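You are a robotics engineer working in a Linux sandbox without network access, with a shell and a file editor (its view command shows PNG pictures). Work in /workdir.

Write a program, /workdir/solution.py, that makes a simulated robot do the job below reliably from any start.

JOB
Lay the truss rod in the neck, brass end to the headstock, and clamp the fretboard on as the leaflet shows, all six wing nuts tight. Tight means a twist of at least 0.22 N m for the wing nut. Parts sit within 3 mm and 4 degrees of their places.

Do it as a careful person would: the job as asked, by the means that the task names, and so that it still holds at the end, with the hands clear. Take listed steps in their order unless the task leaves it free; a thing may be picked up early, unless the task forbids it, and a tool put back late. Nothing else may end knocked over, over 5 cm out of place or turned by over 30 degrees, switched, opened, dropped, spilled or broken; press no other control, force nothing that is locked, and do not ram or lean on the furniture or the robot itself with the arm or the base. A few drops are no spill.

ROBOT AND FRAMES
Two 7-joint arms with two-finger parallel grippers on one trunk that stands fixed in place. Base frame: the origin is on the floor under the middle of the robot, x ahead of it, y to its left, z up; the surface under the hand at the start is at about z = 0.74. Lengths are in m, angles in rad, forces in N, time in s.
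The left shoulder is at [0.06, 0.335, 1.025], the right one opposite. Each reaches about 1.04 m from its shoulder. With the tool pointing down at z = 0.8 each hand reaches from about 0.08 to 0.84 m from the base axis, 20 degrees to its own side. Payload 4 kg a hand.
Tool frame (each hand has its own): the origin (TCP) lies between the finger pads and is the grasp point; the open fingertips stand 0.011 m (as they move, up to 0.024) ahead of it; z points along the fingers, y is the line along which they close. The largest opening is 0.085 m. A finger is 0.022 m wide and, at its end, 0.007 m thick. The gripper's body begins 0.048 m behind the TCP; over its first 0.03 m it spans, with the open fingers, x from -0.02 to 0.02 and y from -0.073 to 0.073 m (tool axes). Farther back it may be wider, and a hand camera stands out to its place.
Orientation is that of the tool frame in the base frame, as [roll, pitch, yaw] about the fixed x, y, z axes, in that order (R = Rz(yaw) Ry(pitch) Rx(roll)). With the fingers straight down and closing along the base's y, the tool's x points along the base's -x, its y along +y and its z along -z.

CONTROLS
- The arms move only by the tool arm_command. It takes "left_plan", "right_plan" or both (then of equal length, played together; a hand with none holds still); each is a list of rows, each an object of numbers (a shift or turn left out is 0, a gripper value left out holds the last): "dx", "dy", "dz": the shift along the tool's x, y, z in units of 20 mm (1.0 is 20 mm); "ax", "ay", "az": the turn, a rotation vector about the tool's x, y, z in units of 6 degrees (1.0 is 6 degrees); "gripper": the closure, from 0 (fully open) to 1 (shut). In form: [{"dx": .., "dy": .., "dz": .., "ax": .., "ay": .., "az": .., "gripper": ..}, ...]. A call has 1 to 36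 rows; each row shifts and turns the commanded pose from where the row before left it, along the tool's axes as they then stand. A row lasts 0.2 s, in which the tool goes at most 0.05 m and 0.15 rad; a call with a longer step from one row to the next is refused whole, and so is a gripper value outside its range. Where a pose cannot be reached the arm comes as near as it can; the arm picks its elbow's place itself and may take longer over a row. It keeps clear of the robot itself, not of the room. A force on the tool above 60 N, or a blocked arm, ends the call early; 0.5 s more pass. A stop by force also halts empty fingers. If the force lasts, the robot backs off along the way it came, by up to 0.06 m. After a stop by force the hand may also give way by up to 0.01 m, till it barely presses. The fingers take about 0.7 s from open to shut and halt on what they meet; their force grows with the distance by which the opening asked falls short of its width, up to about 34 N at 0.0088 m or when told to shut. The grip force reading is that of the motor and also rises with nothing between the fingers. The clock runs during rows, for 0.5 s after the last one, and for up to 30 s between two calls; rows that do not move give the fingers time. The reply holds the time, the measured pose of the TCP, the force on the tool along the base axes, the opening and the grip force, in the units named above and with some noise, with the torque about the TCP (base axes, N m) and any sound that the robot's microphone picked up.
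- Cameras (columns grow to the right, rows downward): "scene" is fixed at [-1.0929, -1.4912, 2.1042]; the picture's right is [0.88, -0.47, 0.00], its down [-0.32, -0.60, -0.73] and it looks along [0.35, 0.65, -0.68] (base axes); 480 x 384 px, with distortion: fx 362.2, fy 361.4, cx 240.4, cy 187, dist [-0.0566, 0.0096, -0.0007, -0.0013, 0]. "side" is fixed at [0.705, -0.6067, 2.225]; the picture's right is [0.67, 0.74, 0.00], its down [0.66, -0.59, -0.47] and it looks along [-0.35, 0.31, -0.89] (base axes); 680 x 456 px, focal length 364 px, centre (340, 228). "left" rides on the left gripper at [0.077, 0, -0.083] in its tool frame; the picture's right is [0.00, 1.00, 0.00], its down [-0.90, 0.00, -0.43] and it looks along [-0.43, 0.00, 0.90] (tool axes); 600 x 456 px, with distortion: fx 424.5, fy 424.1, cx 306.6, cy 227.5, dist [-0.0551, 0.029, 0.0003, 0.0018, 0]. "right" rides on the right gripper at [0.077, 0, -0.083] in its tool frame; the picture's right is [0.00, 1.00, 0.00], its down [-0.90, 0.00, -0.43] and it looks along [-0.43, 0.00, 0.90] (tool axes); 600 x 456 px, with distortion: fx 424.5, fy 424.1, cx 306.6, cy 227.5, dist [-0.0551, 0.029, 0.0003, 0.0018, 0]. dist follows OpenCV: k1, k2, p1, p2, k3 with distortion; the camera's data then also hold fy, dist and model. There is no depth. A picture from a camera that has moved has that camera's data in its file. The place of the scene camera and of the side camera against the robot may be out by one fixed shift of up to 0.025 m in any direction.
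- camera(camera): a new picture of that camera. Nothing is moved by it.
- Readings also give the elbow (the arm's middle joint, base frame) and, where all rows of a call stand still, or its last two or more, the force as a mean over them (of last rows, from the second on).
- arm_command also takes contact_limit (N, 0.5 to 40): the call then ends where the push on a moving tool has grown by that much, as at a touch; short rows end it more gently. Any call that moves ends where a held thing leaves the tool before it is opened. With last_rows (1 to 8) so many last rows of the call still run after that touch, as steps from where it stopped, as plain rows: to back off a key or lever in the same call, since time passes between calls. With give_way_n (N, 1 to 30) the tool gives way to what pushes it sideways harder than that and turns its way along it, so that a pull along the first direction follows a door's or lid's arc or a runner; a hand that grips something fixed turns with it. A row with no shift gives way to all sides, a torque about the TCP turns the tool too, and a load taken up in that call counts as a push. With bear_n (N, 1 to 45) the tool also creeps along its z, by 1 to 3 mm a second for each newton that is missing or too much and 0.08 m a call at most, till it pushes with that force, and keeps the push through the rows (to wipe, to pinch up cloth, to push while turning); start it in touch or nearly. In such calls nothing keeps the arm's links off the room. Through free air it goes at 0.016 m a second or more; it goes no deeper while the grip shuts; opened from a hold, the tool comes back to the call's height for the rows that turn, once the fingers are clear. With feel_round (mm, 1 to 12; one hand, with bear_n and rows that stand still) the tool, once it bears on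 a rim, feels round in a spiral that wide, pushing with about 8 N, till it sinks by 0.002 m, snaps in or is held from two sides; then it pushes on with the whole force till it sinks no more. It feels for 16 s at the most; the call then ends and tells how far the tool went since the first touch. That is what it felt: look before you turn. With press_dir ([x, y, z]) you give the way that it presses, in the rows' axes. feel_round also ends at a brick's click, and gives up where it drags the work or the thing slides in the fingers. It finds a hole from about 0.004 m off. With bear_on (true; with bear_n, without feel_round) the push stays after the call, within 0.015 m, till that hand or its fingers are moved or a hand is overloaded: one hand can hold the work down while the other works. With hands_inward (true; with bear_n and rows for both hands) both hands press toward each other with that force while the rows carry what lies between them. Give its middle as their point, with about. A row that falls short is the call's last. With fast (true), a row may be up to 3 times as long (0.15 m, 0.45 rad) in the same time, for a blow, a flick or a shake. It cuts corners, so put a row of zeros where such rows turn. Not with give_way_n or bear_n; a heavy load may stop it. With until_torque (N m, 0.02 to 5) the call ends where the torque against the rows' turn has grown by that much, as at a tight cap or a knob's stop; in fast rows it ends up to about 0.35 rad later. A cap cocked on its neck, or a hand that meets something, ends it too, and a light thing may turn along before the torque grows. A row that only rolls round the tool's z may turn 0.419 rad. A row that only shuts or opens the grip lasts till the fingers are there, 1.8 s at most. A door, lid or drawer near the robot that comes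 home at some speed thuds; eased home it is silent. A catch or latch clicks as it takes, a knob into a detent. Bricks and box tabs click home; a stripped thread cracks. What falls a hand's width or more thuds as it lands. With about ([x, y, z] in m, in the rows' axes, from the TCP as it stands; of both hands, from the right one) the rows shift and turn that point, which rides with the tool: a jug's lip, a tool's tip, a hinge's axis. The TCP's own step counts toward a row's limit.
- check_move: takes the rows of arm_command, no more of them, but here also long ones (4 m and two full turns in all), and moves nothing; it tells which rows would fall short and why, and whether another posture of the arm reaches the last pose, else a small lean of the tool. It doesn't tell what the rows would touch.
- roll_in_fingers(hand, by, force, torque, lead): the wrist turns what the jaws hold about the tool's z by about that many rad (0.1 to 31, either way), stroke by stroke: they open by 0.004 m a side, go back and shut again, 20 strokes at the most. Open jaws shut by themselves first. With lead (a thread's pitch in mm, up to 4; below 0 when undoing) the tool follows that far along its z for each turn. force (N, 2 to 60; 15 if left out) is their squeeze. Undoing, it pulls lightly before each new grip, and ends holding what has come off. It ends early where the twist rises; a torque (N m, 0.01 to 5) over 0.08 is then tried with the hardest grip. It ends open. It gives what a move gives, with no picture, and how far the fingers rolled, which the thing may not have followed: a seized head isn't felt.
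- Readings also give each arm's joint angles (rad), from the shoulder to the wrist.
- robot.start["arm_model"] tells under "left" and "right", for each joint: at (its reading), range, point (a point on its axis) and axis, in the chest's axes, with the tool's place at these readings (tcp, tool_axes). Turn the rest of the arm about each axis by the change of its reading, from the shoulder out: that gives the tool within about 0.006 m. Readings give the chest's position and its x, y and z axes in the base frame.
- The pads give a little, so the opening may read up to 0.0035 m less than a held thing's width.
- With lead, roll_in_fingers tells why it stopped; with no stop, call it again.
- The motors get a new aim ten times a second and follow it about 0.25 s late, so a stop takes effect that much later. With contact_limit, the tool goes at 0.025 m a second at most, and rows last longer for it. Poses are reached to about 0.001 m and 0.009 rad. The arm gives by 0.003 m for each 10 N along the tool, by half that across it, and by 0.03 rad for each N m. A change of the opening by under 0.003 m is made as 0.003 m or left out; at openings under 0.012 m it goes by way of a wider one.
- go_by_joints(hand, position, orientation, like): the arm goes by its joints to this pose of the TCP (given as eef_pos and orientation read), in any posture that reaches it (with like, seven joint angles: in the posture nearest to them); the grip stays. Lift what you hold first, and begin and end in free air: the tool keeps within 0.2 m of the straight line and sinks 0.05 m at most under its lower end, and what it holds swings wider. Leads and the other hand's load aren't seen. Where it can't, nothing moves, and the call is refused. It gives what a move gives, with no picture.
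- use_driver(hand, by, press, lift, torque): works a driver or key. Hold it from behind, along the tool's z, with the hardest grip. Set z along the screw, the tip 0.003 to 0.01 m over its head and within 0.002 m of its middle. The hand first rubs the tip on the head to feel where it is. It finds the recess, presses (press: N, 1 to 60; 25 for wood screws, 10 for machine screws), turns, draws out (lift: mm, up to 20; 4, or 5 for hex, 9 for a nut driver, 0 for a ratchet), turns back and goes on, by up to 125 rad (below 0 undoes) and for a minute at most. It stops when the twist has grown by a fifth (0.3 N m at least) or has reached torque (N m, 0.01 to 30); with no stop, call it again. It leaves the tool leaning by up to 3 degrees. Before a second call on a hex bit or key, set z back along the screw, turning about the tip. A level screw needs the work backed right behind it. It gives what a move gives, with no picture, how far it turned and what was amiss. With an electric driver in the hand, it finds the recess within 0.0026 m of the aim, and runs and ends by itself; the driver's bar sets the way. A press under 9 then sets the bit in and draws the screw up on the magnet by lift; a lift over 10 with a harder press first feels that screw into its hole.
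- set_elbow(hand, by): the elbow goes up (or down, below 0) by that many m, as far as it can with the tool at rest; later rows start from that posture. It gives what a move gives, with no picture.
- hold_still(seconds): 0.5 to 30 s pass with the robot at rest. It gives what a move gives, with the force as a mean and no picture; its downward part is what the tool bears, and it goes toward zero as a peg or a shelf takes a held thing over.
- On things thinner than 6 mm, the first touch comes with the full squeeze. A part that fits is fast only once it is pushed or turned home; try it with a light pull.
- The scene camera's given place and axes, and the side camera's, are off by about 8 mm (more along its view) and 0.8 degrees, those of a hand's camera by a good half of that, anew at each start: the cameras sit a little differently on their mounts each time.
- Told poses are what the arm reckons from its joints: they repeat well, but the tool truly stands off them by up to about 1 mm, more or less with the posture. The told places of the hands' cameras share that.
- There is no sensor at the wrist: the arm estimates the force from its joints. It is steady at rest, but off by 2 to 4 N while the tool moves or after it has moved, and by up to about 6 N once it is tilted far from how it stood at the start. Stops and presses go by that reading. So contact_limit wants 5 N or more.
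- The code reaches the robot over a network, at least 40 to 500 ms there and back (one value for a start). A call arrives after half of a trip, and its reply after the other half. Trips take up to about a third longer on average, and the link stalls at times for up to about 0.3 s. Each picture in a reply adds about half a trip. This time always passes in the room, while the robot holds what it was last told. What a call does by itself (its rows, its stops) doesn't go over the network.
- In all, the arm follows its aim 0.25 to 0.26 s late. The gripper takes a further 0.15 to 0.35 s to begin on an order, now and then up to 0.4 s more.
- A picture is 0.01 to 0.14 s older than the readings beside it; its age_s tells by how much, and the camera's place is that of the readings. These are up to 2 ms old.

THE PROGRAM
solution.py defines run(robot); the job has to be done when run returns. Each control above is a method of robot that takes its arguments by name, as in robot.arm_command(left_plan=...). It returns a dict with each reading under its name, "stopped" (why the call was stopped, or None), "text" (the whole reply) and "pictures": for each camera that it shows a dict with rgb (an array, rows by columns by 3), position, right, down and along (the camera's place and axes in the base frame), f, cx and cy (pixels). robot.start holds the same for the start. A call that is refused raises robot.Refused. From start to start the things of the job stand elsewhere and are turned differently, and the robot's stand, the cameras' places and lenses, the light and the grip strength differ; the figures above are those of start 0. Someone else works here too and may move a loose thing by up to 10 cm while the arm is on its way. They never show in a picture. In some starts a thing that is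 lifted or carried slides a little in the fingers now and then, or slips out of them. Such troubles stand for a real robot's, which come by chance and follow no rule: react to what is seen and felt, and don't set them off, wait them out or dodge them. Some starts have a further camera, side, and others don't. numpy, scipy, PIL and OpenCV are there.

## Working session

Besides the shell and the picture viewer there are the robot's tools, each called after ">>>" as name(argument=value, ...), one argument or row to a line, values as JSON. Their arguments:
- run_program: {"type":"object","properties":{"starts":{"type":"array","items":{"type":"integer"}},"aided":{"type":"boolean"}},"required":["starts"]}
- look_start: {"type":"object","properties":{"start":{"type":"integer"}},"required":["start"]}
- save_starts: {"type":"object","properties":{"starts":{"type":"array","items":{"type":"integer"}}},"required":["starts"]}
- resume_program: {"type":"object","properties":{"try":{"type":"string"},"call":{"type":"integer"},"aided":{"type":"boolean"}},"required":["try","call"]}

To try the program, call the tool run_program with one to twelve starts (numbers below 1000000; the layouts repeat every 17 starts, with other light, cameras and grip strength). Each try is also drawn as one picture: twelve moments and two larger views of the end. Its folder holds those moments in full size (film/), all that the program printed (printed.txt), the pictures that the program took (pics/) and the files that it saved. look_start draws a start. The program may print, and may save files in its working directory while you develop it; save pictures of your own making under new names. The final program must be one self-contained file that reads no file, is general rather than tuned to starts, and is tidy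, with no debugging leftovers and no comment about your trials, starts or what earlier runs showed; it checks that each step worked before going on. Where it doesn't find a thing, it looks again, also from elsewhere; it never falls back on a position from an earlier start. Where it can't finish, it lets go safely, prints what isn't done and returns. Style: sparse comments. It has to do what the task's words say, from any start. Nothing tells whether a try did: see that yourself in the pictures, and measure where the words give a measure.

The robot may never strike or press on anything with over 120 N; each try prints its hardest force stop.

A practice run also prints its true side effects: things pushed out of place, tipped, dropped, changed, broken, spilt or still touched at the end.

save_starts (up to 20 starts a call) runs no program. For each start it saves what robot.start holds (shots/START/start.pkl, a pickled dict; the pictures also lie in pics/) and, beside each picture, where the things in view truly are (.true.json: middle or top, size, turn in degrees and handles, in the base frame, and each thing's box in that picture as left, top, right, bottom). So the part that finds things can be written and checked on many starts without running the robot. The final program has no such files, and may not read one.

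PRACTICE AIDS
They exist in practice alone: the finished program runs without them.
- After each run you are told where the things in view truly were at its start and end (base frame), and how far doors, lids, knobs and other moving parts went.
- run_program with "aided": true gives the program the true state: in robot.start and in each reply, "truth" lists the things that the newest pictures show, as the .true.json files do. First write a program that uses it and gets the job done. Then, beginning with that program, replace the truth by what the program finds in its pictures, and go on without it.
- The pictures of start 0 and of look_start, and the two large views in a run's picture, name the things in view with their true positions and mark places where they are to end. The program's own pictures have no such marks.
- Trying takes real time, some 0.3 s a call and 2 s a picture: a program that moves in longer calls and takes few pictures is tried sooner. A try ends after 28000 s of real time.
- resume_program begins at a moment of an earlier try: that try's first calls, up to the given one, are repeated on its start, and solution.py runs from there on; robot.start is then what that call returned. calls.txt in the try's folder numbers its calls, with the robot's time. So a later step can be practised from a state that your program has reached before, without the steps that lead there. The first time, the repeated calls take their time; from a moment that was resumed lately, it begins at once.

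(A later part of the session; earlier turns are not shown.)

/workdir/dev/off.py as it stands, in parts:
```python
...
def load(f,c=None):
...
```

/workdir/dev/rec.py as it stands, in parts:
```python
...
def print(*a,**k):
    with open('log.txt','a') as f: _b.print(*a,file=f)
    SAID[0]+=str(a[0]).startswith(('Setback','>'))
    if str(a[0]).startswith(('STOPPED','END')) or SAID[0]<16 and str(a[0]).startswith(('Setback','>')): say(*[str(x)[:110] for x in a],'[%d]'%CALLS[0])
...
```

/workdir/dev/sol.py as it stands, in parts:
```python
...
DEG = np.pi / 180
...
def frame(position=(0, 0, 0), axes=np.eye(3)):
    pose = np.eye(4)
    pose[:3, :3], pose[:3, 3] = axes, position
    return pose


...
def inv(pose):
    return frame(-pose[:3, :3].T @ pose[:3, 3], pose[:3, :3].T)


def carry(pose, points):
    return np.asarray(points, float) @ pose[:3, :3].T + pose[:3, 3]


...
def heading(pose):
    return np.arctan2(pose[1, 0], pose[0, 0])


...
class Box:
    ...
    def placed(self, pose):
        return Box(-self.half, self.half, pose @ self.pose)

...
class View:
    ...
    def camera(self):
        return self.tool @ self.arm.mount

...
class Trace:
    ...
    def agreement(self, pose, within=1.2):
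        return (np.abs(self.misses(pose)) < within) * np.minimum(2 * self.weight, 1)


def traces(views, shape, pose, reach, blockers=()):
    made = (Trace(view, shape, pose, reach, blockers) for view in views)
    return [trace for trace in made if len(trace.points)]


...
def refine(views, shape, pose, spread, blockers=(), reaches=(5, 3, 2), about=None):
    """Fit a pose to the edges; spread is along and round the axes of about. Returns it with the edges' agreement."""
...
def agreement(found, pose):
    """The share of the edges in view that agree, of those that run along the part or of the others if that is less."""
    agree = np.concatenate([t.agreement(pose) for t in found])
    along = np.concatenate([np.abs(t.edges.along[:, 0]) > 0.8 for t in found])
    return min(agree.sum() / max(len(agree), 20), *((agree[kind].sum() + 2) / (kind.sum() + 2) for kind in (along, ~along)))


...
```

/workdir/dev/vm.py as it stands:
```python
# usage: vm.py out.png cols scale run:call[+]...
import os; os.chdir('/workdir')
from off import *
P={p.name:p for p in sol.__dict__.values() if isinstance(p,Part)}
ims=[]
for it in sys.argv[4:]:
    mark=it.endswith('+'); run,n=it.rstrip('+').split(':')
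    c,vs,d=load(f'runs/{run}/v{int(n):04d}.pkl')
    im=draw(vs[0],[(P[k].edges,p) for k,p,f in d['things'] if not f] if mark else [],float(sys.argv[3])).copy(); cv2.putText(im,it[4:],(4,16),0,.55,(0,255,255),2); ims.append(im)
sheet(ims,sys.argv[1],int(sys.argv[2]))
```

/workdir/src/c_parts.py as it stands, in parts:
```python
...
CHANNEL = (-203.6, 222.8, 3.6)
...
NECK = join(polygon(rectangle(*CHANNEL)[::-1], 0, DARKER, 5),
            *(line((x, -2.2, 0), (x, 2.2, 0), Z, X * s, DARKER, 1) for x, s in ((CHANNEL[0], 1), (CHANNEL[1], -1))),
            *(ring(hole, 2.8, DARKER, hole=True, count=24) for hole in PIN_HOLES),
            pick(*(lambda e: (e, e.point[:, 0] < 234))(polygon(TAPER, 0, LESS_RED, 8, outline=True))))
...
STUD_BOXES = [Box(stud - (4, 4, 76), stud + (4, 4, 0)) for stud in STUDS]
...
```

>>> run_program(
  starts=[5,3,6,8,11,14,15,16],
)

```text
start 5: the program ran to its end; ended at 1151 s after 623 calls; force stops 0; side effects: none; picture: runs/061_start5/film.png
truly, at the start (base frame, m): blue truss rod middle [0.772, 0.327, 0.745], turned -90.0 degrees; slotted rosewood fretboard middle [0.685, 0.388, 0.76], turned -90.0 degrees; long maple caul middle [0.684, -0.15, 0.752], turned -90.0 degrees; brass locating pin middle [0.591, -0.225, 0.766], turned -89.0 degrees; brass locating pin middle [0.592, -0.281, 0.766], turned -89.0 degrees; red clamp bar middle [0.741, 0.006, 0.746], turned -3.0 degrees; red clamp bar middle [0.813, -0.14, 0.746], turned 91.0 degrees; red clamp bar middle [0.888, -0.305, 0.746], turned 143.0 degrees; wing nut middle [0.396, -0.246, 0.748], turned -1.0 degrees; wing nut middle [0.387, -0.072, 0.748], turned 78.0 degrees; wing nut middle [0.337, -0.133, 0.748], turned -15.0 degrees; wing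 nut middle [0.764, -0.22, 0.748], turned -138.0 degrees; wing nut middle [0.569, -0.417, 0.748], turned -123.0 degrees; wing nut middle [0.75, -0.298, 0.748], turned -122.0 degrees; neck clamping jig middle [0.557, 0.19, 0.79], turned -90.0 degrees; wing nut board middle [0.544, -0.254, 0.75], turned -89.0 degrees
truly, at the end (base frame, m): blue truss rod middle [0.557, 0.114, 0.783], turned -90.0 degrees; slotted rosewood fretboard middle [0.685, 0.388, 0.76], turned -90.0 degrees; long maple caul middle [0.684, -0.15, 0.752], turned -90.0 degrees; red clamp bar middle [0.741, 0.006, 0.746], turned -3.0 degrees; red clamp bar middle [0.813, -0.14, 0.746], turned 91.0 degrees; red clamp bar middle [0.888, -0.305, 0.746], turned 143.0 degrees; wing nut middle [0.396, -0.246, 0.748], turned -1.0 degrees; wing nut middle [0.337, -0.133, 0.748], turned -15.0 degrees; wing nut middle [0.569, -0.417, 0.748], turned -123.0 degrees; short tone bar middle [0.432, -0.608, 0.747], turned 2.0 degrees; long tone bar middle [0.442, -0.652, 0.747], turned -1.0 degrees; short brace middle [0.567, -0.564, 0.745], turned 0.0 degrees; red-marked cross brace middle [0.497, -0.698, 0.747], turned 0.0 degrees; black speed knob middle [0.429, 0.811, 0.747], turned -90.0 degrees; knurled thumb bolt middle [0.617, 0.775, 0.762], turned -90.0 degrees; black speed knob middle [0.367, 0.823, 0.747], turned -90.0 degrees
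> dropping pin at 1/8 [ 568. -158.  812.] [102]
Setback: the pin slipped out of the fingers. [102]
Setback: the left hand has no free way. [162]
> push pin False from [516. -96. 768.] to [516. -96. 768.] [191]
Setback: the pin can't be taken where it lies. [191]
> push pin False from [516. -95. 768.] to [516. -95. 768.] [227]
Setback: the pin can't be taken where it lies. [227]
> push pin False from [516. -95. 768.] to [516. -95. 768.] [280]
Setback: the pin can't be taken where it lies. [280]
Setback: the pin is not where it was. [321]
> push pin False from [516. -95. 768.] to [516. -95. 768.] [343]
Setback: the pin can't be taken where it lies. [343]
> push pin False from [516. -95. 768.] to [516. -95. 768.] [379]
Setback: the pin can't be taken where it lies. [379]
> push pin False from [516. -96. 768.] to [516. -96. 768.] [403]
END t=1151 calls 623 NOT DONE 1 [623]

start 3: the program ran to its end; ended at 498 s after 312 calls; force stops 0; side effects: none; picture: runs/061_start3/film.png
truly, at the start (base frame, m): blue truss rod middle [0.753, 0.327, 0.745], turned -90.0 degrees; slotted rosewood fretboard middle [0.679, 0.334, 0.76], turned -88.0 degrees; long maple caul middle [0.667, -0.153, 0.752], turned -91.0 degrees; brass locating pin middle [0.563, -0.274, 0.766], turned -82.0 degrees; brass locating pin middle [0.571, -0.329, 0.766], turned -82.0 degrees; red clamp bar middle [0.756, 0.029, 0.746], turned 0.0 degrees; red clamp bar middle [0.727, -0.183, 0.746], turned -4.0 degrees; red clamp bar middle [0.818, -0.298, 0.746], turned 138.0 degrees; wing nut middle [0.389, -0.119, 0.748], turned -82.0 degrees; wing nut middle [0.501, -0.237, 0.757], turned -87.0 degrees; wing nut middle [0.514, -0.364, 0.757], turned 114.0 degrees; wing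 nut middle [0.787, -0.19, 0.748], turned 105.0 degrees; wing nut board middle [0.52, -0.308, 0.75], turned -82.0 degrees; short brace middle [0.567, -0.564, 0.745], turned 0.0 degrees; neck clamping jig middle [0.557, 0.19, 0.79], turned -90.0 degrees; short brace middle [0.587, -0.608, 0.745], turned 3.0 degrees
truly, at the end (base frame, m): blue truss rod middle [0.557, 0.114, 0.783], turned -90.0 degrees; slotted rosewood fretboard middle [0.679, 0.334, 0.76], turned -88.0 degrees; long maple caul middle [0.667, -0.153, 0.752], turned -91.0 degrees; brass locating pin middle [0.569, 0.3, 0.792], turned -60.0 degrees; red clamp bar middle [0.756, 0.029, 0.746], turned 0.0 degrees; red clamp bar middle [0.727, -0.183, 0.746], turned -4.0 degrees; red clamp bar middle [0.818, -0.298, 0.746], turned 138.0 degrees; wing nut middle [0.389, -0.119, 0.748], turned -82.0 degrees; wing nut middle [0.38, -0.385, 0.748], turned 40.0 degrees; wing nut middle [0.515, -0.366, 0.757], turned 113.0 degrees; short tone bar middle [0.432, -0.608, 0.747], turned 2.0 degrees; long tone bar middle [0.442, -0.652, 0.747], turned -1.0 degrees; red-marked cross brace middle [0.497, -0.698, 0.747], turned 0.0 degrees; black speed knob middle [0.429, 0.811, 0.747], turned -90.0 degrees; black speed knob middle [0.367, 0.823, 0.747], turned -90.0 degrees; wing nut board middle [0.519, -0.308, 0.75], turned -82.0 degrees
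> dropping pin at 1/7 [ 553. -166.  811.] [102]
Setback: the pin slipped out of the fingers. [102]
Setback: the pin slipped out of the fingers. [152]
> dropping pin at 0/20 [ 571. -274.  813.] [244]
Setback: the pin slipped out of the fingers. [244]
END t=498 calls 312 done [312]

start 6: the program ran to its end; ended at 969 s after 621 calls; force stops 0; side effects: none; picture: runs/061_start6/film.png
truly, at the start (base frame, m): blue truss rod middle [0.76, 0.308, 0.745], turned -93.0 degrees; slotted rosewood fretboard middle [0.683, 0.377, 0.76], turned -87.0 degrees; long maple caul middle [0.67, -0.136, 0.752], turned -90.0 degrees; brass locating pin middle [0.596, -0.236, 0.766], turned -88.0 degrees; brass locating pin middle [0.599, -0.292, 0.766], turned -88.0 degrees; red clamp bar middle [0.754, 0.013, 0.746], turned 8.0 degrees; red clamp bar middle [0.738, -0.172, 0.746], turned -6.0 degrees; red clamp bar middle [0.839, -0.245, 0.746], turned -168.0 degrees; wing nut middle [0.388, -0.08, 0.748], turned -91.0 degrees; wing nut middle [0.776, -0.285, 0.748], turned 43.0 degrees; wing nut middle [0.568, -0.398, 0.748], turned 3.0 degrees; wing nut middle [0.498, -0.395, 0.748], turned 9.0 degrees; wing nut middle [0.355, -0.154, 0.748], turned 99.0 degrees; wing nut middle [0.345, -0.22, 0.748], turned 32.0 degrees; wing nut board middle [0.549, -0.266, 0.75], turned -88.0 degrees; neck clamping jig middle [0.557, 0.19, 0.79], turned -90.0 degrees
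truly, at the end (base frame, m): blue truss rod middle [0.557, 0.114, 0.783], turned -90.0 degrees; slotted rosewood fretboard middle [0.683, 0.377, 0.76], turned -87.0 degrees; long maple caul middle [0.67, -0.136, 0.752], turned -90.0 degrees; red clamp bar middle [0.754, 0.013, 0.746], turned 8.0 degrees; red clamp bar middle [0.738, -0.172, 0.746], turned -6.0 degrees; red clamp bar middle [0.839, -0.245, 0.746], turned -168.0 degrees; wing nut middle [0.388, -0.08, 0.748], turned -91.0 degrees; wing nut middle [0.776, -0.285, 0.748], turned 43.0 degrees; wing nut middle [0.568, -0.398, 0.748], turned 3.0 degrees; wing nut middle [0.498, -0.395, 0.748], turned 9.0 degrees; wing nut middle [0.355, -0.154, 0.748], turned 99.0 degrees; wing nut middle [0.345, -0.22, 0.748], turned 32.0 degrees; short tone bar middle [0.432, -0.608, 0.747], turned 2.0 degrees; long tone bar middle [0.442, -0.652, 0.747], turned -1.0 degrees; short brace middle [0.567, -0.564, 0.745], turned 0.0 degrees; red-marked cross brace middle [0.497, -0.698, 0.747], turned 0.0 degrees
> dropping pin at 1/6 [ 560. -134.  812.] [102]
Setback: the pin slipped out of the fingers. [102]
Setback: the pin has moved. [144]
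Setback: the jaws closed to 0 mm on the pin. [176]
Setback: the pin slipped out of the fingers. [220]
Setback: no loose pin is to be seen. [274]
>  SOUND ['heard: thud, thud'] [322]
> dropping pin at 5/22 [ 535. -115.  883.] [322]
Setback: the pin slipped out of the fingers. [322]
Setback: the pin is not where it was. [346]
Setback: the pin is not where it was. [380]
> push pin False from [ 549. -152.  742.] to [ 549. -152.  742.] [405]
Setback: the pin can't be taken where it lies. [405]
> push pin False from [ 549. -152.  742.] to [ 549. -152.  742.] [441]
Setback: the pin can't be taken where it lies. [441]
END t=969 calls 621 NOT DONE 1 [621]

start 8: the program ran to its end; ended at 965 s after 530 calls; force stops 0; side effects: none; picture: runs/061_start8/film.png
truly, at the start (base frame, m): blue truss rod middle [0.749, 0.447, 0.745], turned -92.0 degrees; slotted rosewood fretboard middle [0.678, 0.454, 0.76], turned -89.0 degrees; long maple caul middle [0.676, -0.084, 0.752], turned -87.0 degrees; brass locating pin middle [0.592, -0.127, 0.766], turned -88.0 degrees; brass locating pin middle [0.594, -0.182, 0.766], turned -88.0 degrees; red clamp bar middle [0.752, 0.149, 0.746], turned 8.0 degrees; red clamp bar middle [0.878, -0.162, 0.746], turned 103.0 degrees; red clamp bar middle [0.9, -0.238, 0.746], turned 103.0 degrees; wing nut middle [0.809, -0.071, 0.748], turned 148.0 degrees; wing nut middle [0.308, -0.003, 0.748], turned -99.0 degrees; wing nut middle [0.358, 0.126, 0.748], turned -31.0 degrees; wing nut middle [0.47, -0.25, 0.748], turned 13.0 degrees; wing nut middle [0.6, -0.3, 0.748], turned -133.0 degrees; wing nut middle [0.75, -0.221, 0.748], turned 65.0 degrees; neck clamping jig middle [0.557, 0.29, 0.79], turned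 -90.0 degrees; wing nut board middle [0.545, -0.156, 0.75], turned -88.0 degrees
truly, at the end (base frame, m): 
> dropping pin at 1/6 [559. -32. 812.] [105]
Setback: the pin slipped out of the fingers. [105]
> dropping pin at 4/22 [575.  -3. 813.] [186]
Setback: the pin slipped out of the fingers. [186]
> drag nut board True from [ 548. -157.  746.] to [ 549. -174.  745.] [220]
> push pin False from [556. -57. 742.] to [556. -57. 742.] [226]
Setback: the pin can't be taken where it lies. [226]
> push pin False from [556. -57. 742.] to [556. -57. 742.] [262]
Setback: the pin can't be taken where it lies. [262]
> push pin False from [556. -57. 742.] to [556. -57. 742.] [286]
Setback: the pin can't be taken where it lies. [286]
> push pin False from [556. -58. 742.] to [556. -58. 742.] [322]
Setback: the pin can't be taken where it lies. [322]
> push pin False from [556. -57. 742.] to [556. -57. 742.] [346]
Setback: the pin can't be taken where it lies. [346]
END t=965 calls 530 NOT DONE 1 [530]

start 11: the program ran to its end; ended at 724 s after 366 calls; force stops 0; side effects: none; picture: runs/061_start11/film.png
truly, at the start (base frame, m): blue truss rod middle [0.758, 0.321, 0.745], turned -92.0 degrees; slotted rosewood fretboard middle [0.691, 0.347, 0.76], turned -87.0 degrees; long maple caul middle [0.68, -0.139, 0.752], turned -90.0 degrees; brass locating pin middle [0.579, -0.247, 0.766], turned -85.0 degrees; brass locating pin middle [0.584, -0.303, 0.766], turned -85.0 degrees; red clamp bar middle [0.751, 0.024, 0.746], turned -8.0 degrees; red clamp bar middle [0.747, -0.162, 0.746], turned -9.0 degrees; red clamp bar middle [0.745, -0.344, 0.746], turned -1.0 degrees; wing nut middle [0.906, -0.16, 0.748], turned -153.0 degrees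; wing nut middle [0.486, -0.253, 0.757], turned -19.0 degrees; wing nut middle [0.377, -0.428, 0.748], turned 42.0 degrees; wing nut middle [0.656, -0.434, 0.748], turned 124.0 degrees; wing nut middle [0.908, -0.348, 0.748], turned -79.0 degrees; wing nut middle [0.592, -0.202, 0.757], turned 160.0 degrees; wing nut board middle [0.534, -0.28, 0.75], turned -85.0 degrees; neck clamping jig middle [0.557, 0.19, 0.79], turned -90.0 degrees
truly, at the end (base frame, m): blue truss rod middle [0.557, 0.114, 0.783], turned -90.0 degrees; slotted rosewood fretboard middle [0.691, 0.347, 0.76], turned -87.0 degrees; long maple caul middle [0.68, -0.139, 0.752], turned -90.0 degrees; brass locating pin middle [0.569, 0.3, 0.792], turned 79.0 degrees; red clamp bar middle [0.751, 0.024, 0.746], turned -8.0 degrees; red clamp bar middle [0.747, -0.162, 0.746], turned -9.0 degrees; red clamp bar middle [0.745, -0.344, 0.746], turned -1.0 degrees; wing nut middle [0.906, -0.16, 0.748], turned -153.0 degrees; wing nut middle [0.484, -0.252, 0.757], turned -19.0 degrees; wing nut middle [0.377, -0.428, 0.748], turned 42.0 degrees; wing nut middle [0.656, -0.434, 0.748], turned 124.0 degrees; wing nut middle [0.908, -0.348, 0.748], turned -79.0 degrees; wing nut middle [0.595, -0.202, 0.757], turned 160.0 degrees; short tone bar middle [0.432, -0.608, 0.747], turned 2.0 degrees; long tone bar middle [0.442, -0.652, 0.747], turned -1.0 degrees; short brace middle [0.567, -0.564, 0.745], turned 0.0 degrees
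> dropping pin at 1/7 [ 559. -155.  811.] [110]
Setback: the pin slipped out of the fingers. [110]
> dropping pin at 4/22 [ 572. -114.  811.] [216]
Setback: the pin slipped out of the fingers. [216]
Setback: the pin does not lie in its place. [300]
END t=724 calls 366 done [366]

start 14: the program ran to its end; ended at 429 s after 266 calls; force stops 0; side effects: none; picture: runs/061_start14/film.png
truly, at the start (base frame, m): blue truss rod middle [0.759, 0.336, 0.745], turned -88.0 degrees; slotted rosewood fretboard middle [0.684, 0.377, 0.76], turned -94.0 degrees; long maple caul middle [0.689, -0.146, 0.752], turned -93.0 degrees; brass locating pin middle [0.584, -0.244, 0.766], turned -85.0 degrees; brass locating pin middle [0.589, -0.3, 0.766], turned -85.0 degrees; red clamp bar middle [0.757, 0.01, 0.746], turned 0.0 degrees; red clamp bar middle [0.757, -0.145, 0.746], turned 0.0 degrees; red clamp bar middle [0.836, -0.226, 0.746], turned -34.0 degrees; wing nut middle [0.489, -0.405, 0.748], turned 160.0 degrees; wing nut middle [0.587, -0.18, 0.75], turned 15.0 degrees; wing nut middle [0.57, -0.372, 0.748], turned 35.0 degrees; wing nut middle [0.757, -0.352, 0.748], turned -93.0 degrees; wing nut middle [0.351, -0.322, 0.748], turned 16.0 degrees; wing nut middle [0.431, -0.15, 0.748], turned 13.0 degrees; wing nut board middle [0.539, -0.276, 0.75], turned -85.0 degrees; short brace middle [0.567, -0.564, 0.745], turned 0.0 degrees
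truly, at the end (base frame, m): blue truss rod middle [0.557, 0.115, 0.783], turned -90.0 degrees; slotted rosewood fretboard middle [0.684, 0.377, 0.76], turned -94.0 degrees; long maple caul middle [0.689, -0.146, 0.752], turned -93.0 degrees; brass locating pin middle [0.569, 0.301, 0.792], turned 78.0 degrees; red clamp bar middle [0.757, 0.01, 0.746], turned 0.0 degrees; red clamp bar middle [0.757, -0.145, 0.746], turned 0.0 degrees; red clamp bar middle [0.836, -0.226, 0.746], turned -34.0 degrees; wing nut middle [0.489, -0.405, 0.748], turned 160.0 degrees; wing nut middle [0.589, -0.181, 0.748], turned 13.0 degrees; wing nut middle [0.57, -0.373, 0.747], turned 37.0 degrees; wing nut middle [0.757, -0.352, 0.748], turned -93.0 degrees; wing nut middle [0.351, -0.322, 0.748], turned 16.0 degrees; wing nut middle [0.431, -0.15, 0.748], turned 13.0 degrees; short tone bar middle [0.432, -0.608, 0.747], turned 2.0 degrees; long tone bar middle [0.442, -0.652, 0.747], turned -1.0 degrees; red-marked cross brace middle [0.497, -0.698, 0.747], turned 0.0 degrees
> dropping pin at 0/6 [ 564. -168.  811.] [102]
Setback: the pin slipped out of the fingers. [102]
> dropping pin at 3/22 [ 577. -145.  813.] [185]
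Setback: the pin slipped out of the fingers. [185]
END t=429 calls 266 done [266]

start 15: the program ran to its end; ended at 868 s after 388 calls; force stops 0; side effects: none; picture: runs/061_start15/film.png
truly, at the start (base frame, m): blue truss rod middle [0.762, 0.235, 0.745], turned -90.0 degrees; slotted rosewood fretboard middle [0.699, 0.291, 0.76], turned -86.0 degrees; long maple caul middle [0.682, -0.285, 0.752], turned -93.0 degrees; brass locating pin middle [0.6, -0.342, 0.766], turned -90.0 degrees; brass locating pin middle [0.6, -0.398, 0.766], turned -90.0 degrees; red clamp bar middle [0.75, -0.128, 0.746], turned 1.0 degrees; red clamp bar middle [0.799, -0.325, 0.746], turned -65.0 degrees; red clamp bar middle [0.916, -0.379, 0.746], turned -176.0 degrees; wing nut middle [0.438, -0.323, 0.748], turned -172.0 degrees; wing nut middle [0.781, -0.241, 0.748], turned 167.0 degrees; wing nut middle [0.397, -0.433, 0.748], turned -169.0 degrees; wing nut middle [0.584, -0.296, 0.757], turned -87.0 degrees; wing nut middle [0.531, -0.292, 0.757], turned -97.0 degrees; neck clamping jig middle [0.557, 0.09, 0.79], turned -90.0 degrees; fretboard rest middle [0.699, 0.291, 0.748], turned -86.0 degrees; wing nut board middle [0.552, -0.37, 0.75], turned -90.0 degrees
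truly, at the end (base frame, m): blue truss rod middle [0.557, 0.014, 0.783], turned -90.0 degrees; slotted rosewood fretboard middle [0.699, 0.291, 0.76], turned -86.0 degrees; long maple caul middle [0.682, -0.285, 0.752], turned -93.0 degrees; red clamp bar middle [0.75, -0.128, 0.746], turned 1.0 degrees; red clamp bar middle [0.799, -0.325, 0.746], turned -65.0 degrees; red clamp bar middle [0.916, -0.379, 0.746], turned -176.0 degrees; wing nut middle [0.438, -0.323, 0.748], turned -172.0 degrees; wing nut middle [0.781, -0.241, 0.748], turned 167.0 degrees; wing nut middle [0.397, -0.433, 0.748], turned -169.0 degrees; wing nut middle [0.584, -0.296, 0.757], turned -87.0 degrees; wing nut middle [0.298, -0.097, 0.748], turned -68.0 degrees; wing nut middle [0.531, -0.292, 0.757], turned -97.0 degrees; short tone bar middle [0.432, -0.708, 0.747], turned 2.0 degrees; short brace middle [0.567, -0.664, 0.745], turned 0.0 degrees; long tone bar middle [0.442, -0.752, 0.747], turned -1.0 degrees; short brace middle [0.587, -0.708, 0.745], turned 3.0 degrees
Setback: the truss rod does not lie in its place. [91]
> drag truss rod False from [558.  16. 779.] to [558.  16. 779.] [128]
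Setback: the truss rod can't be taken where it lies. [128]
> drag truss rod False from [558.  29. 776.] to [558.  29. 776.] [150]
Setback: the truss rod can't be taken where it lies. [150]
> drag truss rod False from [558.  31. 767.] to [558.  31. 767.] [186]
Setback: the truss rod can't be taken where it lies. [186]
> drag truss rod False from [557.  16. 785.] to [557.  16. 785.] [205]
Setback: the truss rod can't be taken where it lies. [205]
> drag truss rod False from [557.  16. 785.] to [557.  16. 785.] [236]
Setback: the truss rod can't be taken where it lies. [236]
> drag truss rod False from [559.  18. 787.] to [559.  18. 787.] [255]
Setback: the truss rod can't be taken where it lies. [255]
> drag truss rod False from [559.  17. 787.] to [559.  17. 787.] [286]
Setback: the truss rod can't be taken where it lies. [286]
END t=868 calls 388 NOT DONE 3 [388]

start 16: the program ran to its end; ended at 983 s after 567 calls; force stops 0; side effects: none; picture: runs/061_start16/film.png
truly, at the start (base frame, m): blue truss rod middle [0.751, 0.33, 0.745], turned -90.0 degrees; slotted rosewood fretboard middle [0.679, 0.296, 0.76], turned -92.0 degrees; long maple caul middle [0.678, -0.252, 0.752], turned -89.0 degrees; brass locating pin middle [0.6, -0.292, 0.766], turned -90.0 degrees; brass locating pin middle [0.6, -0.348, 0.766], turned -90.0 degrees; red clamp bar middle [0.751, -0.054, 0.746], turned -1.0 degrees; red clamp bar middle [0.744, -0.223, 0.746], turned 4.0 degrees; red clamp bar middle [0.878, -0.202, 0.746], turned -86.0 degrees; wing nut middle [0.57, -0.458, 0.748], turned -24.0 degrees; wing nut middle [0.404, -0.128, 0.748], turned 46.0 degrees; wing nut middle [0.805, -0.193, 0.748], turned -107.0 degrees; wing nut middle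 [0.788, -0.334, 0.748], turned 95.0 degrees; wing nut middle [0.846, -0.325, 0.748], turned -168.0 degrees; wing nut board middle [0.552, -0.32, 0.75], turned -90.0 degrees; neck clamping jig middle [0.557, 0.14, 0.79], turned -90.0 degrees; fretboard rest middle [0.679, 0.296, 0.748], turned -92.0 degrees
truly, at the end (base frame, m): blue truss rod middle [0.557, 0.064, 0.783], turned -90.0 degrees; slotted rosewood fretboard middle [0.679, 0.296, 0.76], turned -92.0 degrees; long maple caul middle [0.678, -0.252, 0.752], turned -89.0 degrees; red clamp bar middle [0.751, -0.054, 0.746], turned -1.0 degrees; red clamp bar middle [0.744, -0.223, 0.746], turned 4.0 degrees; red clamp bar middle [0.878, -0.202, 0.746], turned -86.0 degrees; wing nut middle [0.57, -0.458, 0.748], turned -24.0 degrees; wing nut middle [0.788, -0.334, 0.748], turned 95.0 degrees; short tone bar middle [0.432, -0.658, 0.747], turned 2.0 degrees; long tone bar middle [0.442, -0.702, 0.747], turned -1.0 degrees; red-marked cross brace middle [0.497, -0.748, 0.747], turned 0.0 degrees; hardware board middle [0.562, 0.785, 0.75], turned -90.0 degrees; wing nut board middle [0.552, -0.32, 0.75], turned -90.0 degrees; fretboard rest middle [0.679, 0.296, 0.748], turned -92.0 degrees
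> dropping pin at 3/7 [ 550. -153.  812.] [102]
Setback: the pin slipped out of the fingers. [102]
> push pin True from [ 556. -207.  742.] to [ 619. -207.  742.] [146]
> push pin False from [ 615. -203.  742.] to [ 615. -203.  742.] [152]
Setback: the pin can't be taken where it lies. [152]
> push pin False from [ 615. -203.  742.] to [ 615. -203.  742.] [176]
Setback: the pin can't be taken where it lies. [176]
Setback: the pin is not where it was. [238]
> push pin False from [ 615. -203.  742.] to [ 615. -203.  742.] [260]
Setback: the pin can't be taken where it lies. [260]
Setback: the pin is not where it was. [298]
> push pin False from [ 615. -203.  742.] to [ 615. -203.  742.] [320]
Setback: the pin can't be taken where it lies. [320]
Setback: the pin is not where it was. [358]
> push pin False from [ 615. -203.  742.] to [ 615. -203.  742.] [380]
END t=982 calls 567 NOT DONE 1 [567]
```

```bash
cd /workdir && sed -n '/## step 0/,$p' runs/061_start15/log.txt | cut -c1-200 | head -14; grep -h "seated truss" runs/05[09]*/log.txt runs/06*/log.txt | awk '{print $5,$7,$9}' | sort | uniq -c | sort -k3 | head -50; python3 dev/vm.py a.png 2 1.3 061_start15:91 $(ls runs/061_start15/v009[2-9].pkl runs/061_start15/v010*.pkl | head -1 | sed 's/.*v0*\([0-9]*\).pkl/061_start15:\1/')
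```

```text
## step 0 lay_rod call 55 t=98
  [58] take truss rod [764.97 238.48 749.05] yaw 90.1 tilt 0.0 left: width 6 open 18 lean 0 twist 1.5 stretch 711 cost 1.5 -> goal tilt 0 lean 0 twist 1.0
     got width 6.0
   [73] in hand, 3 views: share 1.00 slid 3.4 [ 2.8 -0.2 -1.2 -0.   0.  -0.2]
   [91] seated truss rod False share 0.31 off 4.7 [ 0.1  0.3  3.7  0.3 -0.   0. ]
Setback: the truss rod does not lie in its place.
   [94] seated truss rod False share 0.57 off 5.2 [ 0.1  0.5  4.3  0.2 -0.   0. ]
   [120] stock boar(556,-369,746) rod(557,15,792) fret(700,287,760) caul(682,-284,751) bar(916,-379,745) bar(800,-325,745) bar(751,-128,745) pin(601,-397,765) pin(601,-341,765) nut(781,-241,751) nut(3
   [128] locate truss rod True share 0.92 at [558.  16. 779.] moved 13.8
> drag truss rod False from [558.  16. 779.] to [558.  16. 779.]
Setback: the truss rod can't be taken where it lies.
   [142] stock boar(557,-369,746) rod(558,17,785) fret(701,287,760) caul(683,-284,751) bar(917,-378,745) bar(801,-324,746) bar(752,-127,746) pin(601,-397,765) pin(601,-341,765) nut(586,-295,751) nut(5
   [150] locate truss rod True share 0.92 at [558.  29. 776.] moved 15.0
> drag truss rod False from [558.  29. 776.] to [558.  29. 776.]
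      1 False 0.31 4.7
      1 False 0.57 5.2
      1 True 0.77 0.1
      2 True 0.77 0.2
      1 True 0.77 0.3
      1 True 0.77 0.4
      4 True 0.77 0.5
      3 True 0.77 0.6
      1 True 0.77 0.7
      4 True 0.77 0.8
      1 True 0.77 0.9
      1 True 0.77 1.0
      1 True 0.77 2.0
      1 True 0.81 0.5
      1 True 0.85 0.8
      1 True 0.92 0.2
      1 True 0.92 0.9
      1 True 0.92 1.2
      1 True 0.95 1.3
      2 True 0.96 1.0
      1 True 1.00 0.7
      1 True 1.00 0.8
      1 True 1.00 0.9
      1 True 1.00 1.0
      3 True 1.00 1.2
```

```bash
cd /workdir && cat src/b_views.py
```

```text
# ---------------------------------------------------------------- pictures and edge fitting

MOUNT = frame((77, 0, -83), Rotation.from_euler("zy", (90, -25.5), degrees=True).as_matrix())

# Colour changes across an edge, in a picture that is balanced so that the bench is (1, 1, 1).
DARKER = np.array([-1, -1, -1]) / 3
LESS_RED = np.array([-1.0, 1, 0])
LESS_BLUE = np.array([1.0, 0, -1])
LESS_YELLOW = np.array([0, -1.0, 1])
ANY = np.zeros(3)


class View:
    """A hand camera's picture. Its place follows the arm's calibration."""

    def __init__(self, arm, picture):
        self.arm, self.opening, self.rgb = arm, arm.opening, picture["rgb"]
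        axes = np.array([picture["right"], picture["down"], picture["along"]], float).T
        self.told = frame(np.array(picture["position"]) * 1000 - arm.offset, rot(rotvec(axes))) @ inv(MOUNT)
        self.focal = np.array([picture["f"], picture.get("fy", picture["f"])])
        self.centre = np.array([picture["cx"], picture["cy"]])
        self.lens = np.array(picture.get("dist", np.zeros(5)), float)
        self.size = np.array(self.rgb.shape[1::-1])

    @property
    def tool(self):
        return self.arm.base @ self.told

    @property
    def camera(self):
        return self.tool @ self.arm.mount

    def image(self):
        """The picture against the bench's colour. A clipped channel is taken to be as bright as the next one."""
        image = self.rgb.astype(np.float32) / self.arm.bench_colour
        for k in (1, 0):
            clipped = (self.rgb[..., k] >= 250) & (self.rgb[..., 2] < 245)
            image[clipped, k] = image[clipped, k:k + 2].max(1)
        return image

    def pixels(self, local):
        k1, k2, p1, p2, k3 = self.lens
        x, y = np.clip(local[..., :2] / np.maximum(local[..., 2:], 1), -2, 2).T
        r2 = x * x + y * y
        gain = 1 + r2 * (k1 + r2 * (k2 + r2 * k3))
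        bent = np.array([x * gain + 2 * p1 * x * y + p2 * (r2 + 2 * x * x),
                         y * gain + 2 * p2 * x * y + p1 * (r2 + 2 * y * y)]).T
        return bent * self.focal + self.centre

    def project(self, points):
        return self.pixels(carry(inv(self.camera), points))

    def on_level(self, uv, z):
        """Where the ray through a pixel meets a level plane."""
        ray = np.r_[(uv - self.centre) / self.focal, 1]
        for _ in range(4):
            ray[:2] += (uv - self.pixels(ray * 100)) / self.focal
        ray = self.camera[:3, :3] @ ray
        return self.camera[:3, 3] + ray * (z - self.camera[2, 3]) / ray[2]

    def sees(self, points, blockers=(), border=4, fingers=True):
        uv = self.project(points)
        free = ((uv > border) & (uv < self.size - 1 - border)).all(-1)
        if fingers:
            blockers = [*blockers, *(box.placed(self.tool) for box in finger_boxes(self.opening))]
        for box in blockers:
            free[free] = ~box.hides(self.camera[:3, 3], points[free], 1.2)
        return free

    def free_mask(self, blockers=()):
        """1 where the picture shows something other than the blockers and the hand's own fingers."""
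        mask = np.zeros(self.rgb.shape[:2], np.float32)
        mask[2:-2, 2:-2] = 1
        for box in [*blockers, *(box.placed(self.tool) for box in finger_boxes(self.opening))]:
            local = carry(inv(self.camera), box.grown(2).surface(max(box.half) / 2))
            if (local[:, 2] > 15).any():
                cv2.fillConvexPoly(mask, cv2.convexHull(np.int32(self.pixels(local[local[:, 2] > 15]))), 0)
        return mask


def sample(image, uv):
    uv = uv.astype(np.float32)
    return cv2.remap(image, uv[..., 0], uv[..., 1], cv2.INTER_LINEAR, borderMode=cv2.BORDER_REPLICATE)


# Points on edges: the face's normal, the normal of the face beyond the edge, the colour change
# from the one to the other, and whether the edge counts only where it is an outline.
Edges = namedtuple("Edges", "point along face beyond colour outline")


def edges_at(points, along, face, beyond, colour, outline):
    columns = [np.broadcast_to(np.asarray(c, float), points.shape) for c in (along, face, beyond, colour)]
    return Edges(points, *columns, np.full(len(points), outline))


def line(a, b, face, beyond, colour, step=6.0, outline=False):
    a, b = np.array(a, float), np.array(b, float)
    count = max(2, int(norm(b - a) / step))
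    points = a + (b - a) * ((np.arange(count) + 0.5) / count)[:, None]
    return edges_at(points, unit(b - a), face, beyond, colour, outline)


def ring(centre, radius, colour, hole=False, count=16, face=Z, outline=False):
    angles = np.arange(count) * 2 * np.pi / count
    out = np.c_[np.cos(angles), np.sin(angles), 0 * angles]
    return edges_at(np.add(centre, out * radius), np.cross(Z, out), face, -out if hole else out, colour, outline)


def polygon(corners, z, colour, step=6.0, face=Z, outline=False):
    """The rim of a level face whose corners run anticlockwise."""
    ends = [np.array([x, y, z], float) for x, y in corners]
    return join(*(line(a + unit(b - a) * 2, b - unit(b - a) * 2, face, unit(np.cross(b - a, Z)), colour, step, outline)
                  for a, b in zip(ends, ends[1:] + ends[:1])))


def rectangle(x0, x1, half):
    return [(x0, -half), (x1, -half), (x1, half), (x0, half)]


def flanks(eye, foot, length, radius, colour, step=2.0):
    """The two outlines of an upright cylinder as seen from eye."""
    way = (eye - foot) * (1, 1, 0)
    cosine = min(radius / max(norm(way), 1e-6), 0.99)
    outs = [unit(way) * cosine + s * np.cross(Z, unit(way)) * np.sqrt(1 - cosine ** 2) for s in (-1, 1)]
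    return join(*(line(foot + out * radius, foot + out * radius + Z * length, unit(way), out, colour, step)
                  for out in outs))


def join(*parts):
    return Edges(*(np.concatenate(column) for column in zip(*parts)))


def pick(edges, keep):
    return Edges(*(column[keep] for column in edges))


class Trace:
    """How strongly a picture shows a shape's edges near where a pose puts them. Without a pose the shape is the hand's."""

    def __init__(self, view, shape, pose, reach, blockers=()):
        self.view = view
        placed = view.tool if pose is None else pose
        eye = carry(inv(placed), view.camera[:3, 3])
        edges = shape(eye) if callable(shape) else shape
        sight = unit(eye - edges.point)
        front, behind = (sight * edges.face).sum(1), (sight * edges.beyond).sum(1)
        keep = np.where(edges.outline, front * behind < 0, front > 0.1)
        keep &= view.sees(carry(placed, edges.point), blockers, fingers=pose is not None)
        edges, front, behind = pick(edges, keep), front[keep], behind[keep]
        self.edges, self.points = edges, edges.point
        if not len(self.points):
            return
        self.uv = view.project(carry(placed, edges.point))
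        along = unit(view.project(carry(placed, edges.point + edges.along * 0.1)) - self.uv)
        outward = np.where((front > 0)[:, None], edges.beyond, edges.face)
        out = view.project(carry(placed, edges.point + outward * 0.1)) - self.uv
        self.across = along[:, ::-1] * (1, -1)
        self.across *= np.sign((self.across * out).sum(1))[:, None]
        self.offsets = np.arange(-2 * int(reach + 3), 2 * int(reach + 3) + 1) / 2
        image = view.image
        spots = self.uv[:, None] + self.across[:, None] * self.offsets[:, None]
        profile = sum(sample(image, spots + along[:, None] * k) for k in (-1, 0, 1)) / 3
        slope = 2 * ndimage.gaussian_filter1d(profile, 1.6, axis=1, order=1)
        signed = (slope * edges.colour[:, None]).sum(2)
        strength = np.where(edges.colour.any(1)[:, None], signed, norm(slope) / 1.7)
        self.strength = np.maximum(strength, 0)
        self.level = ndimage.gaussian_filter1d(profile.mean(2), 4, axis=1) + 0.25
        self.settle(reach)

    def settle(self, reach):
        """Take the clearest edge near each point."""
        s = self.strength
        peak = np.zeros(s.shape, bool)
        peak[:, 2:-2] = (s[:, 2:-2] >= s[:, 1:-3]) & (s[:, 2:-2] > s[:, 3:-1])
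        worth = s * peak * np.exp(-0.7 * (self.offsets / reach) ** 2) * (np.abs(self.offsets) <= reach)
        rows, best = np.arange(len(s)), np.clip(worth.argmax(1), 1, s.shape[1] - 2)
        a, b, c = s[rows, best - 1], s[rows, best], s[rows, best + 1]
        self.found = self.offsets[best] + np.clip(0.25 * (c - a) / np.maximum(2 * b - a - c, 1e-9), -0.25, 0.25)
        self.weight = np.clip((b / self.level[rows, best] - 0.008) / 0.03, 0, 1) * (worth.max(1) > 0)

    def travel(self, pose):
        """How far across their edges the points move in the picture if the shape has this pose."""
        uv = self.view.project(carry(self.view.tool if pose is None else pose, self.points))
        return ((uv - self.uv) * self.across).sum(1)

    def misses(self, pose):
        return self.travel(pose) - self.found

    def agreement(self, pose, within=1.2):
        return (np.abs(self.misses(pose)) < within) * np.minimum(2 * self.weight, 1)


def traces(views, shape, pose, reach, blockers=()):
    made = (Trace(view, shape, pose, reach, blockers) for view in views)
    return [trace for trace in made if len(trace.points)]


def solve(misses, weights, spread, scale, start=None, rounds=4):
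    """Robust least squares for parameters that are expected within spread of zero."""
    spread = np.asarray(spread, float)
    x = np.zeros(len(spread)) if start is None else start / np.maximum(spread, 1e-12)
    for _ in range(rounds):
        r = misses(x * spread)
        slopes = np.array([(misses((x + 1e-3 * e) * spread) - r) / 1e-3 if s else 0 * r
                           for e, s in zip(np.eye(len(x)), spread)]).T
        step = np.zeros(len(x))
        for _ in range(4):
            w = 0.5 * weights / (1 + ((r + slopes @ step) / scale) ** 2)
            step = np.linalg.solve(slopes.T @ (w[:, None] * slopes) + np.eye(len(x)), -slopes.T @ (w * r) - x)
        x += step
    return x * spread


def moved(pose, change, about):
    """The pose shifted along and turned round the axes of about."""
    return about @ frame(change[:3], rot(change[3:])) @ inv(about) @ pose


def search(views, shape, pose, span, blockers=(), about=None):
    """The best pose on a grid of shifts and turns; span gives their extent along and round the axes of about."""
    about = pose if about is None else about
    found = traces(views, shape, pose, 4, blockers)
    if not found:
        return pose
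    pixel = min(norm(view.camera[:3, 3] - pose[:3, 3]) for view in views) / views[0].focal[0]
    points = carry(inv(about) @ pose, np.concatenate([trace.points for trace in found]))
    levers = np.r_[1, 1, 1, [norm(np.cross(axis, points)).max() + 1 for axis in (X, Y, Z)]]
    moves, extent = np.diag(1 / levers)[np.nonzero(span)], (span * levers)[np.nonzero(span)]
    step = max(1.5 * pixel, extent.max() / 10)
    grid = np.array(list(itertools.product(*(np.arange(-(e // step), e // step + 1) * step for e in extent))))
    score = np.zeros(len(grid))
    for trace in traces(views, shape, pose, min(norm(extent) / pixel + 2, 70), blockers):
        slopes = np.array([trace.travel(moved(pose, move, about)) for move in moves])
        seen = np.minimum(trace.strength / trace.level / 0.06, 1)
        seen = ndimage.gaussian_filter1d(ndimage.maximum_filter1d(seen, 1 + 2 * int(step / pixel), axis=1), 1.5, axis=1)
        index = np.clip(np.round(2 * (grid @ slopes - trace.offsets[0])), 0, seen.shape[1] - 1).astype(int)
        score += seen[np.arange(len(seen)), index].sum(1)
    return moved(pose, grid[np.argmax(score * (1 - 0.02 * norm(grid) / extent.max()))] @ moves, about)


def refine(views, shape, pose, spread, blockers=(), reaches=(5, 3, 2), about=None):
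    """Fit a pose to the edges; spread is along and round the axes of about. Returns it with the edges' agreement."""
    about = pose if about is None else about
    change, found = np.zeros(6), []
    for reach in reaches:
        found = traces(views, shape, moved(pose, change, about), reach, blockers)
        if not found:
            return pose, 0.0
        change = solve(lambda c: np.concatenate([t.misses(moved(pose, c, about)) for t in found]),
                       np.concatenate([t.weight for t in found]), spread, reach / 4, change, 2)
    pose = moved(pose, change, about)
    return pose, agreement(found, pose)


def best(fits, margin=0.0):
    """The fit that agrees best. A later one has to be better by the margin."""
    return functools.reduce(lambda kept, fit: fit if fit[1] > kept[1] + margin else kept, fits)


def agreement(found, pose):
    """The share of the edges in view that agree, of those that run along the part or of the others if that is less."""
    agree = np.concatenate([t.agreement(pose) for t in found])
    along = np.concatenate([np.abs(t.edges.along[:, 0]) > 0.8 for t in found])
    return min(agree.sum() / max(len(agree), 20), *((agree[kind].sum() + 2) / (kind.sum() + 2) for kind in (along, ~along)))
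```

View /workdir/view/a.png

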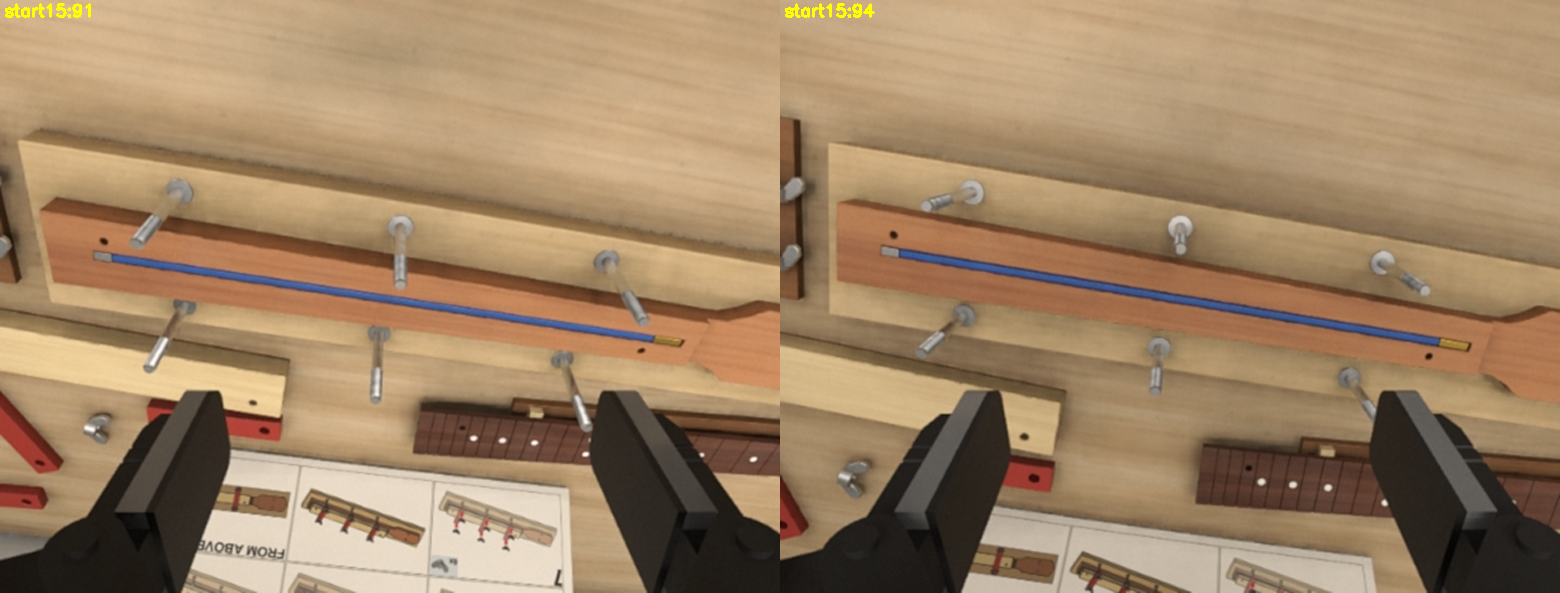

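```bash
cd /workdir && cat dev/off.py | head -30; cat > dev/t69.py <<'E'
from off import *
import re,glob
runs=sys.argv[1:]
for run in [r for p in runs for r in sorted(glob.glob('runs/'+p))]:
    try: log=open(run+'/log.txt').read()
    except: continue
    for call,ok,sh,off in re.findall(r'\[(\d+)\] seated truss rod (\w+) share (\S+) off (\S+)',log)[:2]:
        try: c,vs,d=load(run+'/v%04d.pkl'%int(call))
        except Exception as e: continue
        jig=d['jig']; goal=jig@frame(X*np.mean(CHANNEL[:2])); v=vs[0]
        p,s=refine(vs,NECK,jig,(2,2,3,.002,.01,.003),[b.placed(jig) for b in STUD_BOXES])
        s0=agreement(traces(vs,NECK,jig,2),jig)
        print(run[5:],call,ok,sh,off,'neck share %.2f (%.2f)'%(s,s0),((inv(jig)@p)[:3,3]).round(1),'cam',carry(inv(jig),v.camera[:3,3]).round(),'yaw %.0f'%(heading(v.tool)/DEG))
E
python3 dev/t69.py '061_start*' '060_start*' '050_start*'
```

```text
import sys,pickle,glob,json,time; sys.path.insert(0,'/workdir/dev')
from sol import *
import sol
np.set_printoptions(precision=2,suppress=True,linewidth=200)
class FakeRobot:
    def __init__(s): s.start=pickle.load(open('/workdir/shots/0/start.pkl','rb'))
def load(f,c=None):
    d=pickle.load(open(f,'rb'))
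    if c is None:
        c=Cell(FakeRobot())
        for n,a in d['arms'].items(): getattr(c,n).__dict__.update(a)
    vs=[]
    for v in d['views']:
        w=View.__new__(View); w.__dict__.update(v); w.rgb=cv2.imdecode(v['png'],1); w.arm=getattr(c,v['arm']); vs.append(w)
    return c,vs,d
def draw(view,items,scale=1,crop=None):
    """items: (shape,pose[,colour])"""
    im=cv2.resize(view.rgb[...,::-1].copy(),None,fx=scale,fy=scale,interpolation=cv2.INTER_CUBIC)
    for it in items:
        for t in traces([view],it[0],it[1],2):
            for uv,a in zip(t.uv,t.agreement(it[1])):
                p=(uv+.5)*scale-.5
                cv2.circle(im,(int(p[0]*16),int(p[1]*16)),12,(0,255,0) if a>.5 else (255,0,255),-1,cv2.LINE_AA,4)
    if crop is not None:
        p,h=crop; u,v=np.int32(view.project(np.array([p]))[0]*scale); h=int(h*scale)
        im=cv2.copyMakeBorder(im,h,h,h,h,0); u=int(np.clip(u,0,600*scale)); v=int(np.clip(v,0,456*scale)); im=im[v:v+2*h,u:u+2*h]
    return im
def sheet(ims,out,cols):
    h=max(i.shape[0] for i in ims); w=max(i.shape[1] for i in ims)
    M=np.zeros(((len(ims)+cols-1)//cols*h,min(cols,len(ims))*w,3),np.uint8)
061_start11 87 True 0.77 0.8 neck share 0.79 (0.88) [ 0.4 -0.7  0.4] cam [   2. -164.  338.] yaw -1
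061_start14 85 True 0.85 0.8 neck share 0.88 (0.88) [-0.2 -0.5 -0.2] cam [  11. -164.  340.] yaw -1
061_start15 91 False 0.31 4.7 neck share 0.98 (0.08) [ 2.8 -1.4  1. ] cam [-32. 214. 321.] yaw -170
061_start15 94 False 0.57 5.2 neck share 0.88 (0.07) [ 3.6 -1.2  0.6] cam [-14. 112. 371.] yaw -170
061_start16 85 True 1.00 1.2 neck share 0.89 (0.73) [0.1 0.1 1.1] cam [-39. 201. 303.] yaw -166
061_start3 85 True 0.77 0.3 neck share 0.88 (0.88) [-0.1 -0.3  0. ] cam [   7. -172.  345.] yaw -1
061_start5 85 True 1.00 0.9 neck share 0.88 (0.88) [-0.  -0.5  0.3] cam [   3. -171.  343.] yaw -1
061_start6 85 True 0.77 0.7 neck share 0.88 (0.85) [-0.4 -0.4 -0.2] cam [  12. -161.  336.] yaw -1
061_start8 85 True 0.77 0.6 neck share 0.83 (0.73) [-0.4 -0.2 -0.1] cam [  38. -165.  341.] yaw 9
060_start0 85 True 0.77 0.5 neck share 0.88 (0.88) [-0.1 -0.3 -0.3] cam [   8. -172.  345.] yaw -1
060_start10 132 True 0.92 0.9 neck share 0.99 (0.93) [-0.2  0.3 -0.6] cam [-30. 210. 317.] yaw -170
060_start12 85 True 1.00 1.0 neck share 0.93 (0.87) [0.2 1.1 0.2] cam [ 52. 210. 314.] yaw 169
060_start13 93 True 0.77 0.6 neck share 0.82 (0.73) [-0.3  0.6  0.3] cam [ 56. 216. 312.] yaw 169
060_start3 93 True 0.77 0.2 neck share 0.88 (0.88) [-0.2 -0.3 -0.2] cam [   8. -173.  344.] yaw -1
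060_start5 85 True 0.96 1.0 neck share 0.90 (0.88) [-0.4 -0.5  0.2] cam [   4. -171.  342.] yaw -1
060_start6 85 True 1.00 1.2 neck share 0.88 (0.73) [-0.6 -0.6  0.7] cam [  10. -160.  337.] yaw -1
060_start7 85 True 0.96 1.0 neck share 0.99 (0.92) [ 0.2  0.4 -0.4] cam [-32. 211. 314.] yaw -170
050_start44 93 True 0.77 0.5 neck share 0.88 (0.88) [-0.1  0.1 -0. ] cam [-26. 215. 310.] yaw -170
050_start45 85 True 1.00 0.7 neck share 0.88 (0.88) [-0.  -0.7  0.2] cam [   9. -166.  341.] yaw -1
050_start46 85 True 0.92 1.2 neck share 0.88 (0.84) [-0.   1.5  0.8] cam [ 46. 208. 312.] yaw 169
050_start47 85 True 0.77 0.4 neck share 0.97 (0.58) [-0.8  0.7 -0. ] cam [ 49. 205. 302.] yaw 169
050_start48 85 True 0.77 1.0 neck share 0.83 (0.88) [ 0.  -0.1  0. ] cam [  13. -159.  342.] yaw -1
050_start49 93 True 0.77 0.8 neck share 0.92 (0.81) [-0.6  0.4  0.4] cam [-23. 209. 311.] yaw -170
050_start50 88 True 1.00 0.8 neck share 0.88 (0.99) [0.2 0.1 0.1] cam [-37. 205. 312.] yaw -166
050_start51 93 True 0.77 0.5 neck share 0.88 (0.88) [ 0.5 -0.   0.1] cam [   9. -167.  345.] yaw -1
050_start52 85 True 0.77 0.8 neck share 0.88 (0.88) [-0.2 -0.3  0.3] cam [   4. -160.  335.] yaw -1
050_start53 88 True 0.92 0.2 neck share 0.88 (0.88) [ 0.1  0.3 -0.2] cam [-42. 209. 313.] yaw -166
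050_start54 88 True 0.77 0.5 neck share 0.88 (0.88) [-0.2 -0.7 -0.1] cam [   7. -167.  338.] yaw -1
050_start55 93 True 0.77 0.8 neck share 0.88 (0.88) [-0.5 -0.5 -0.1] cam [  10. -168.  349.] yaw -1
```

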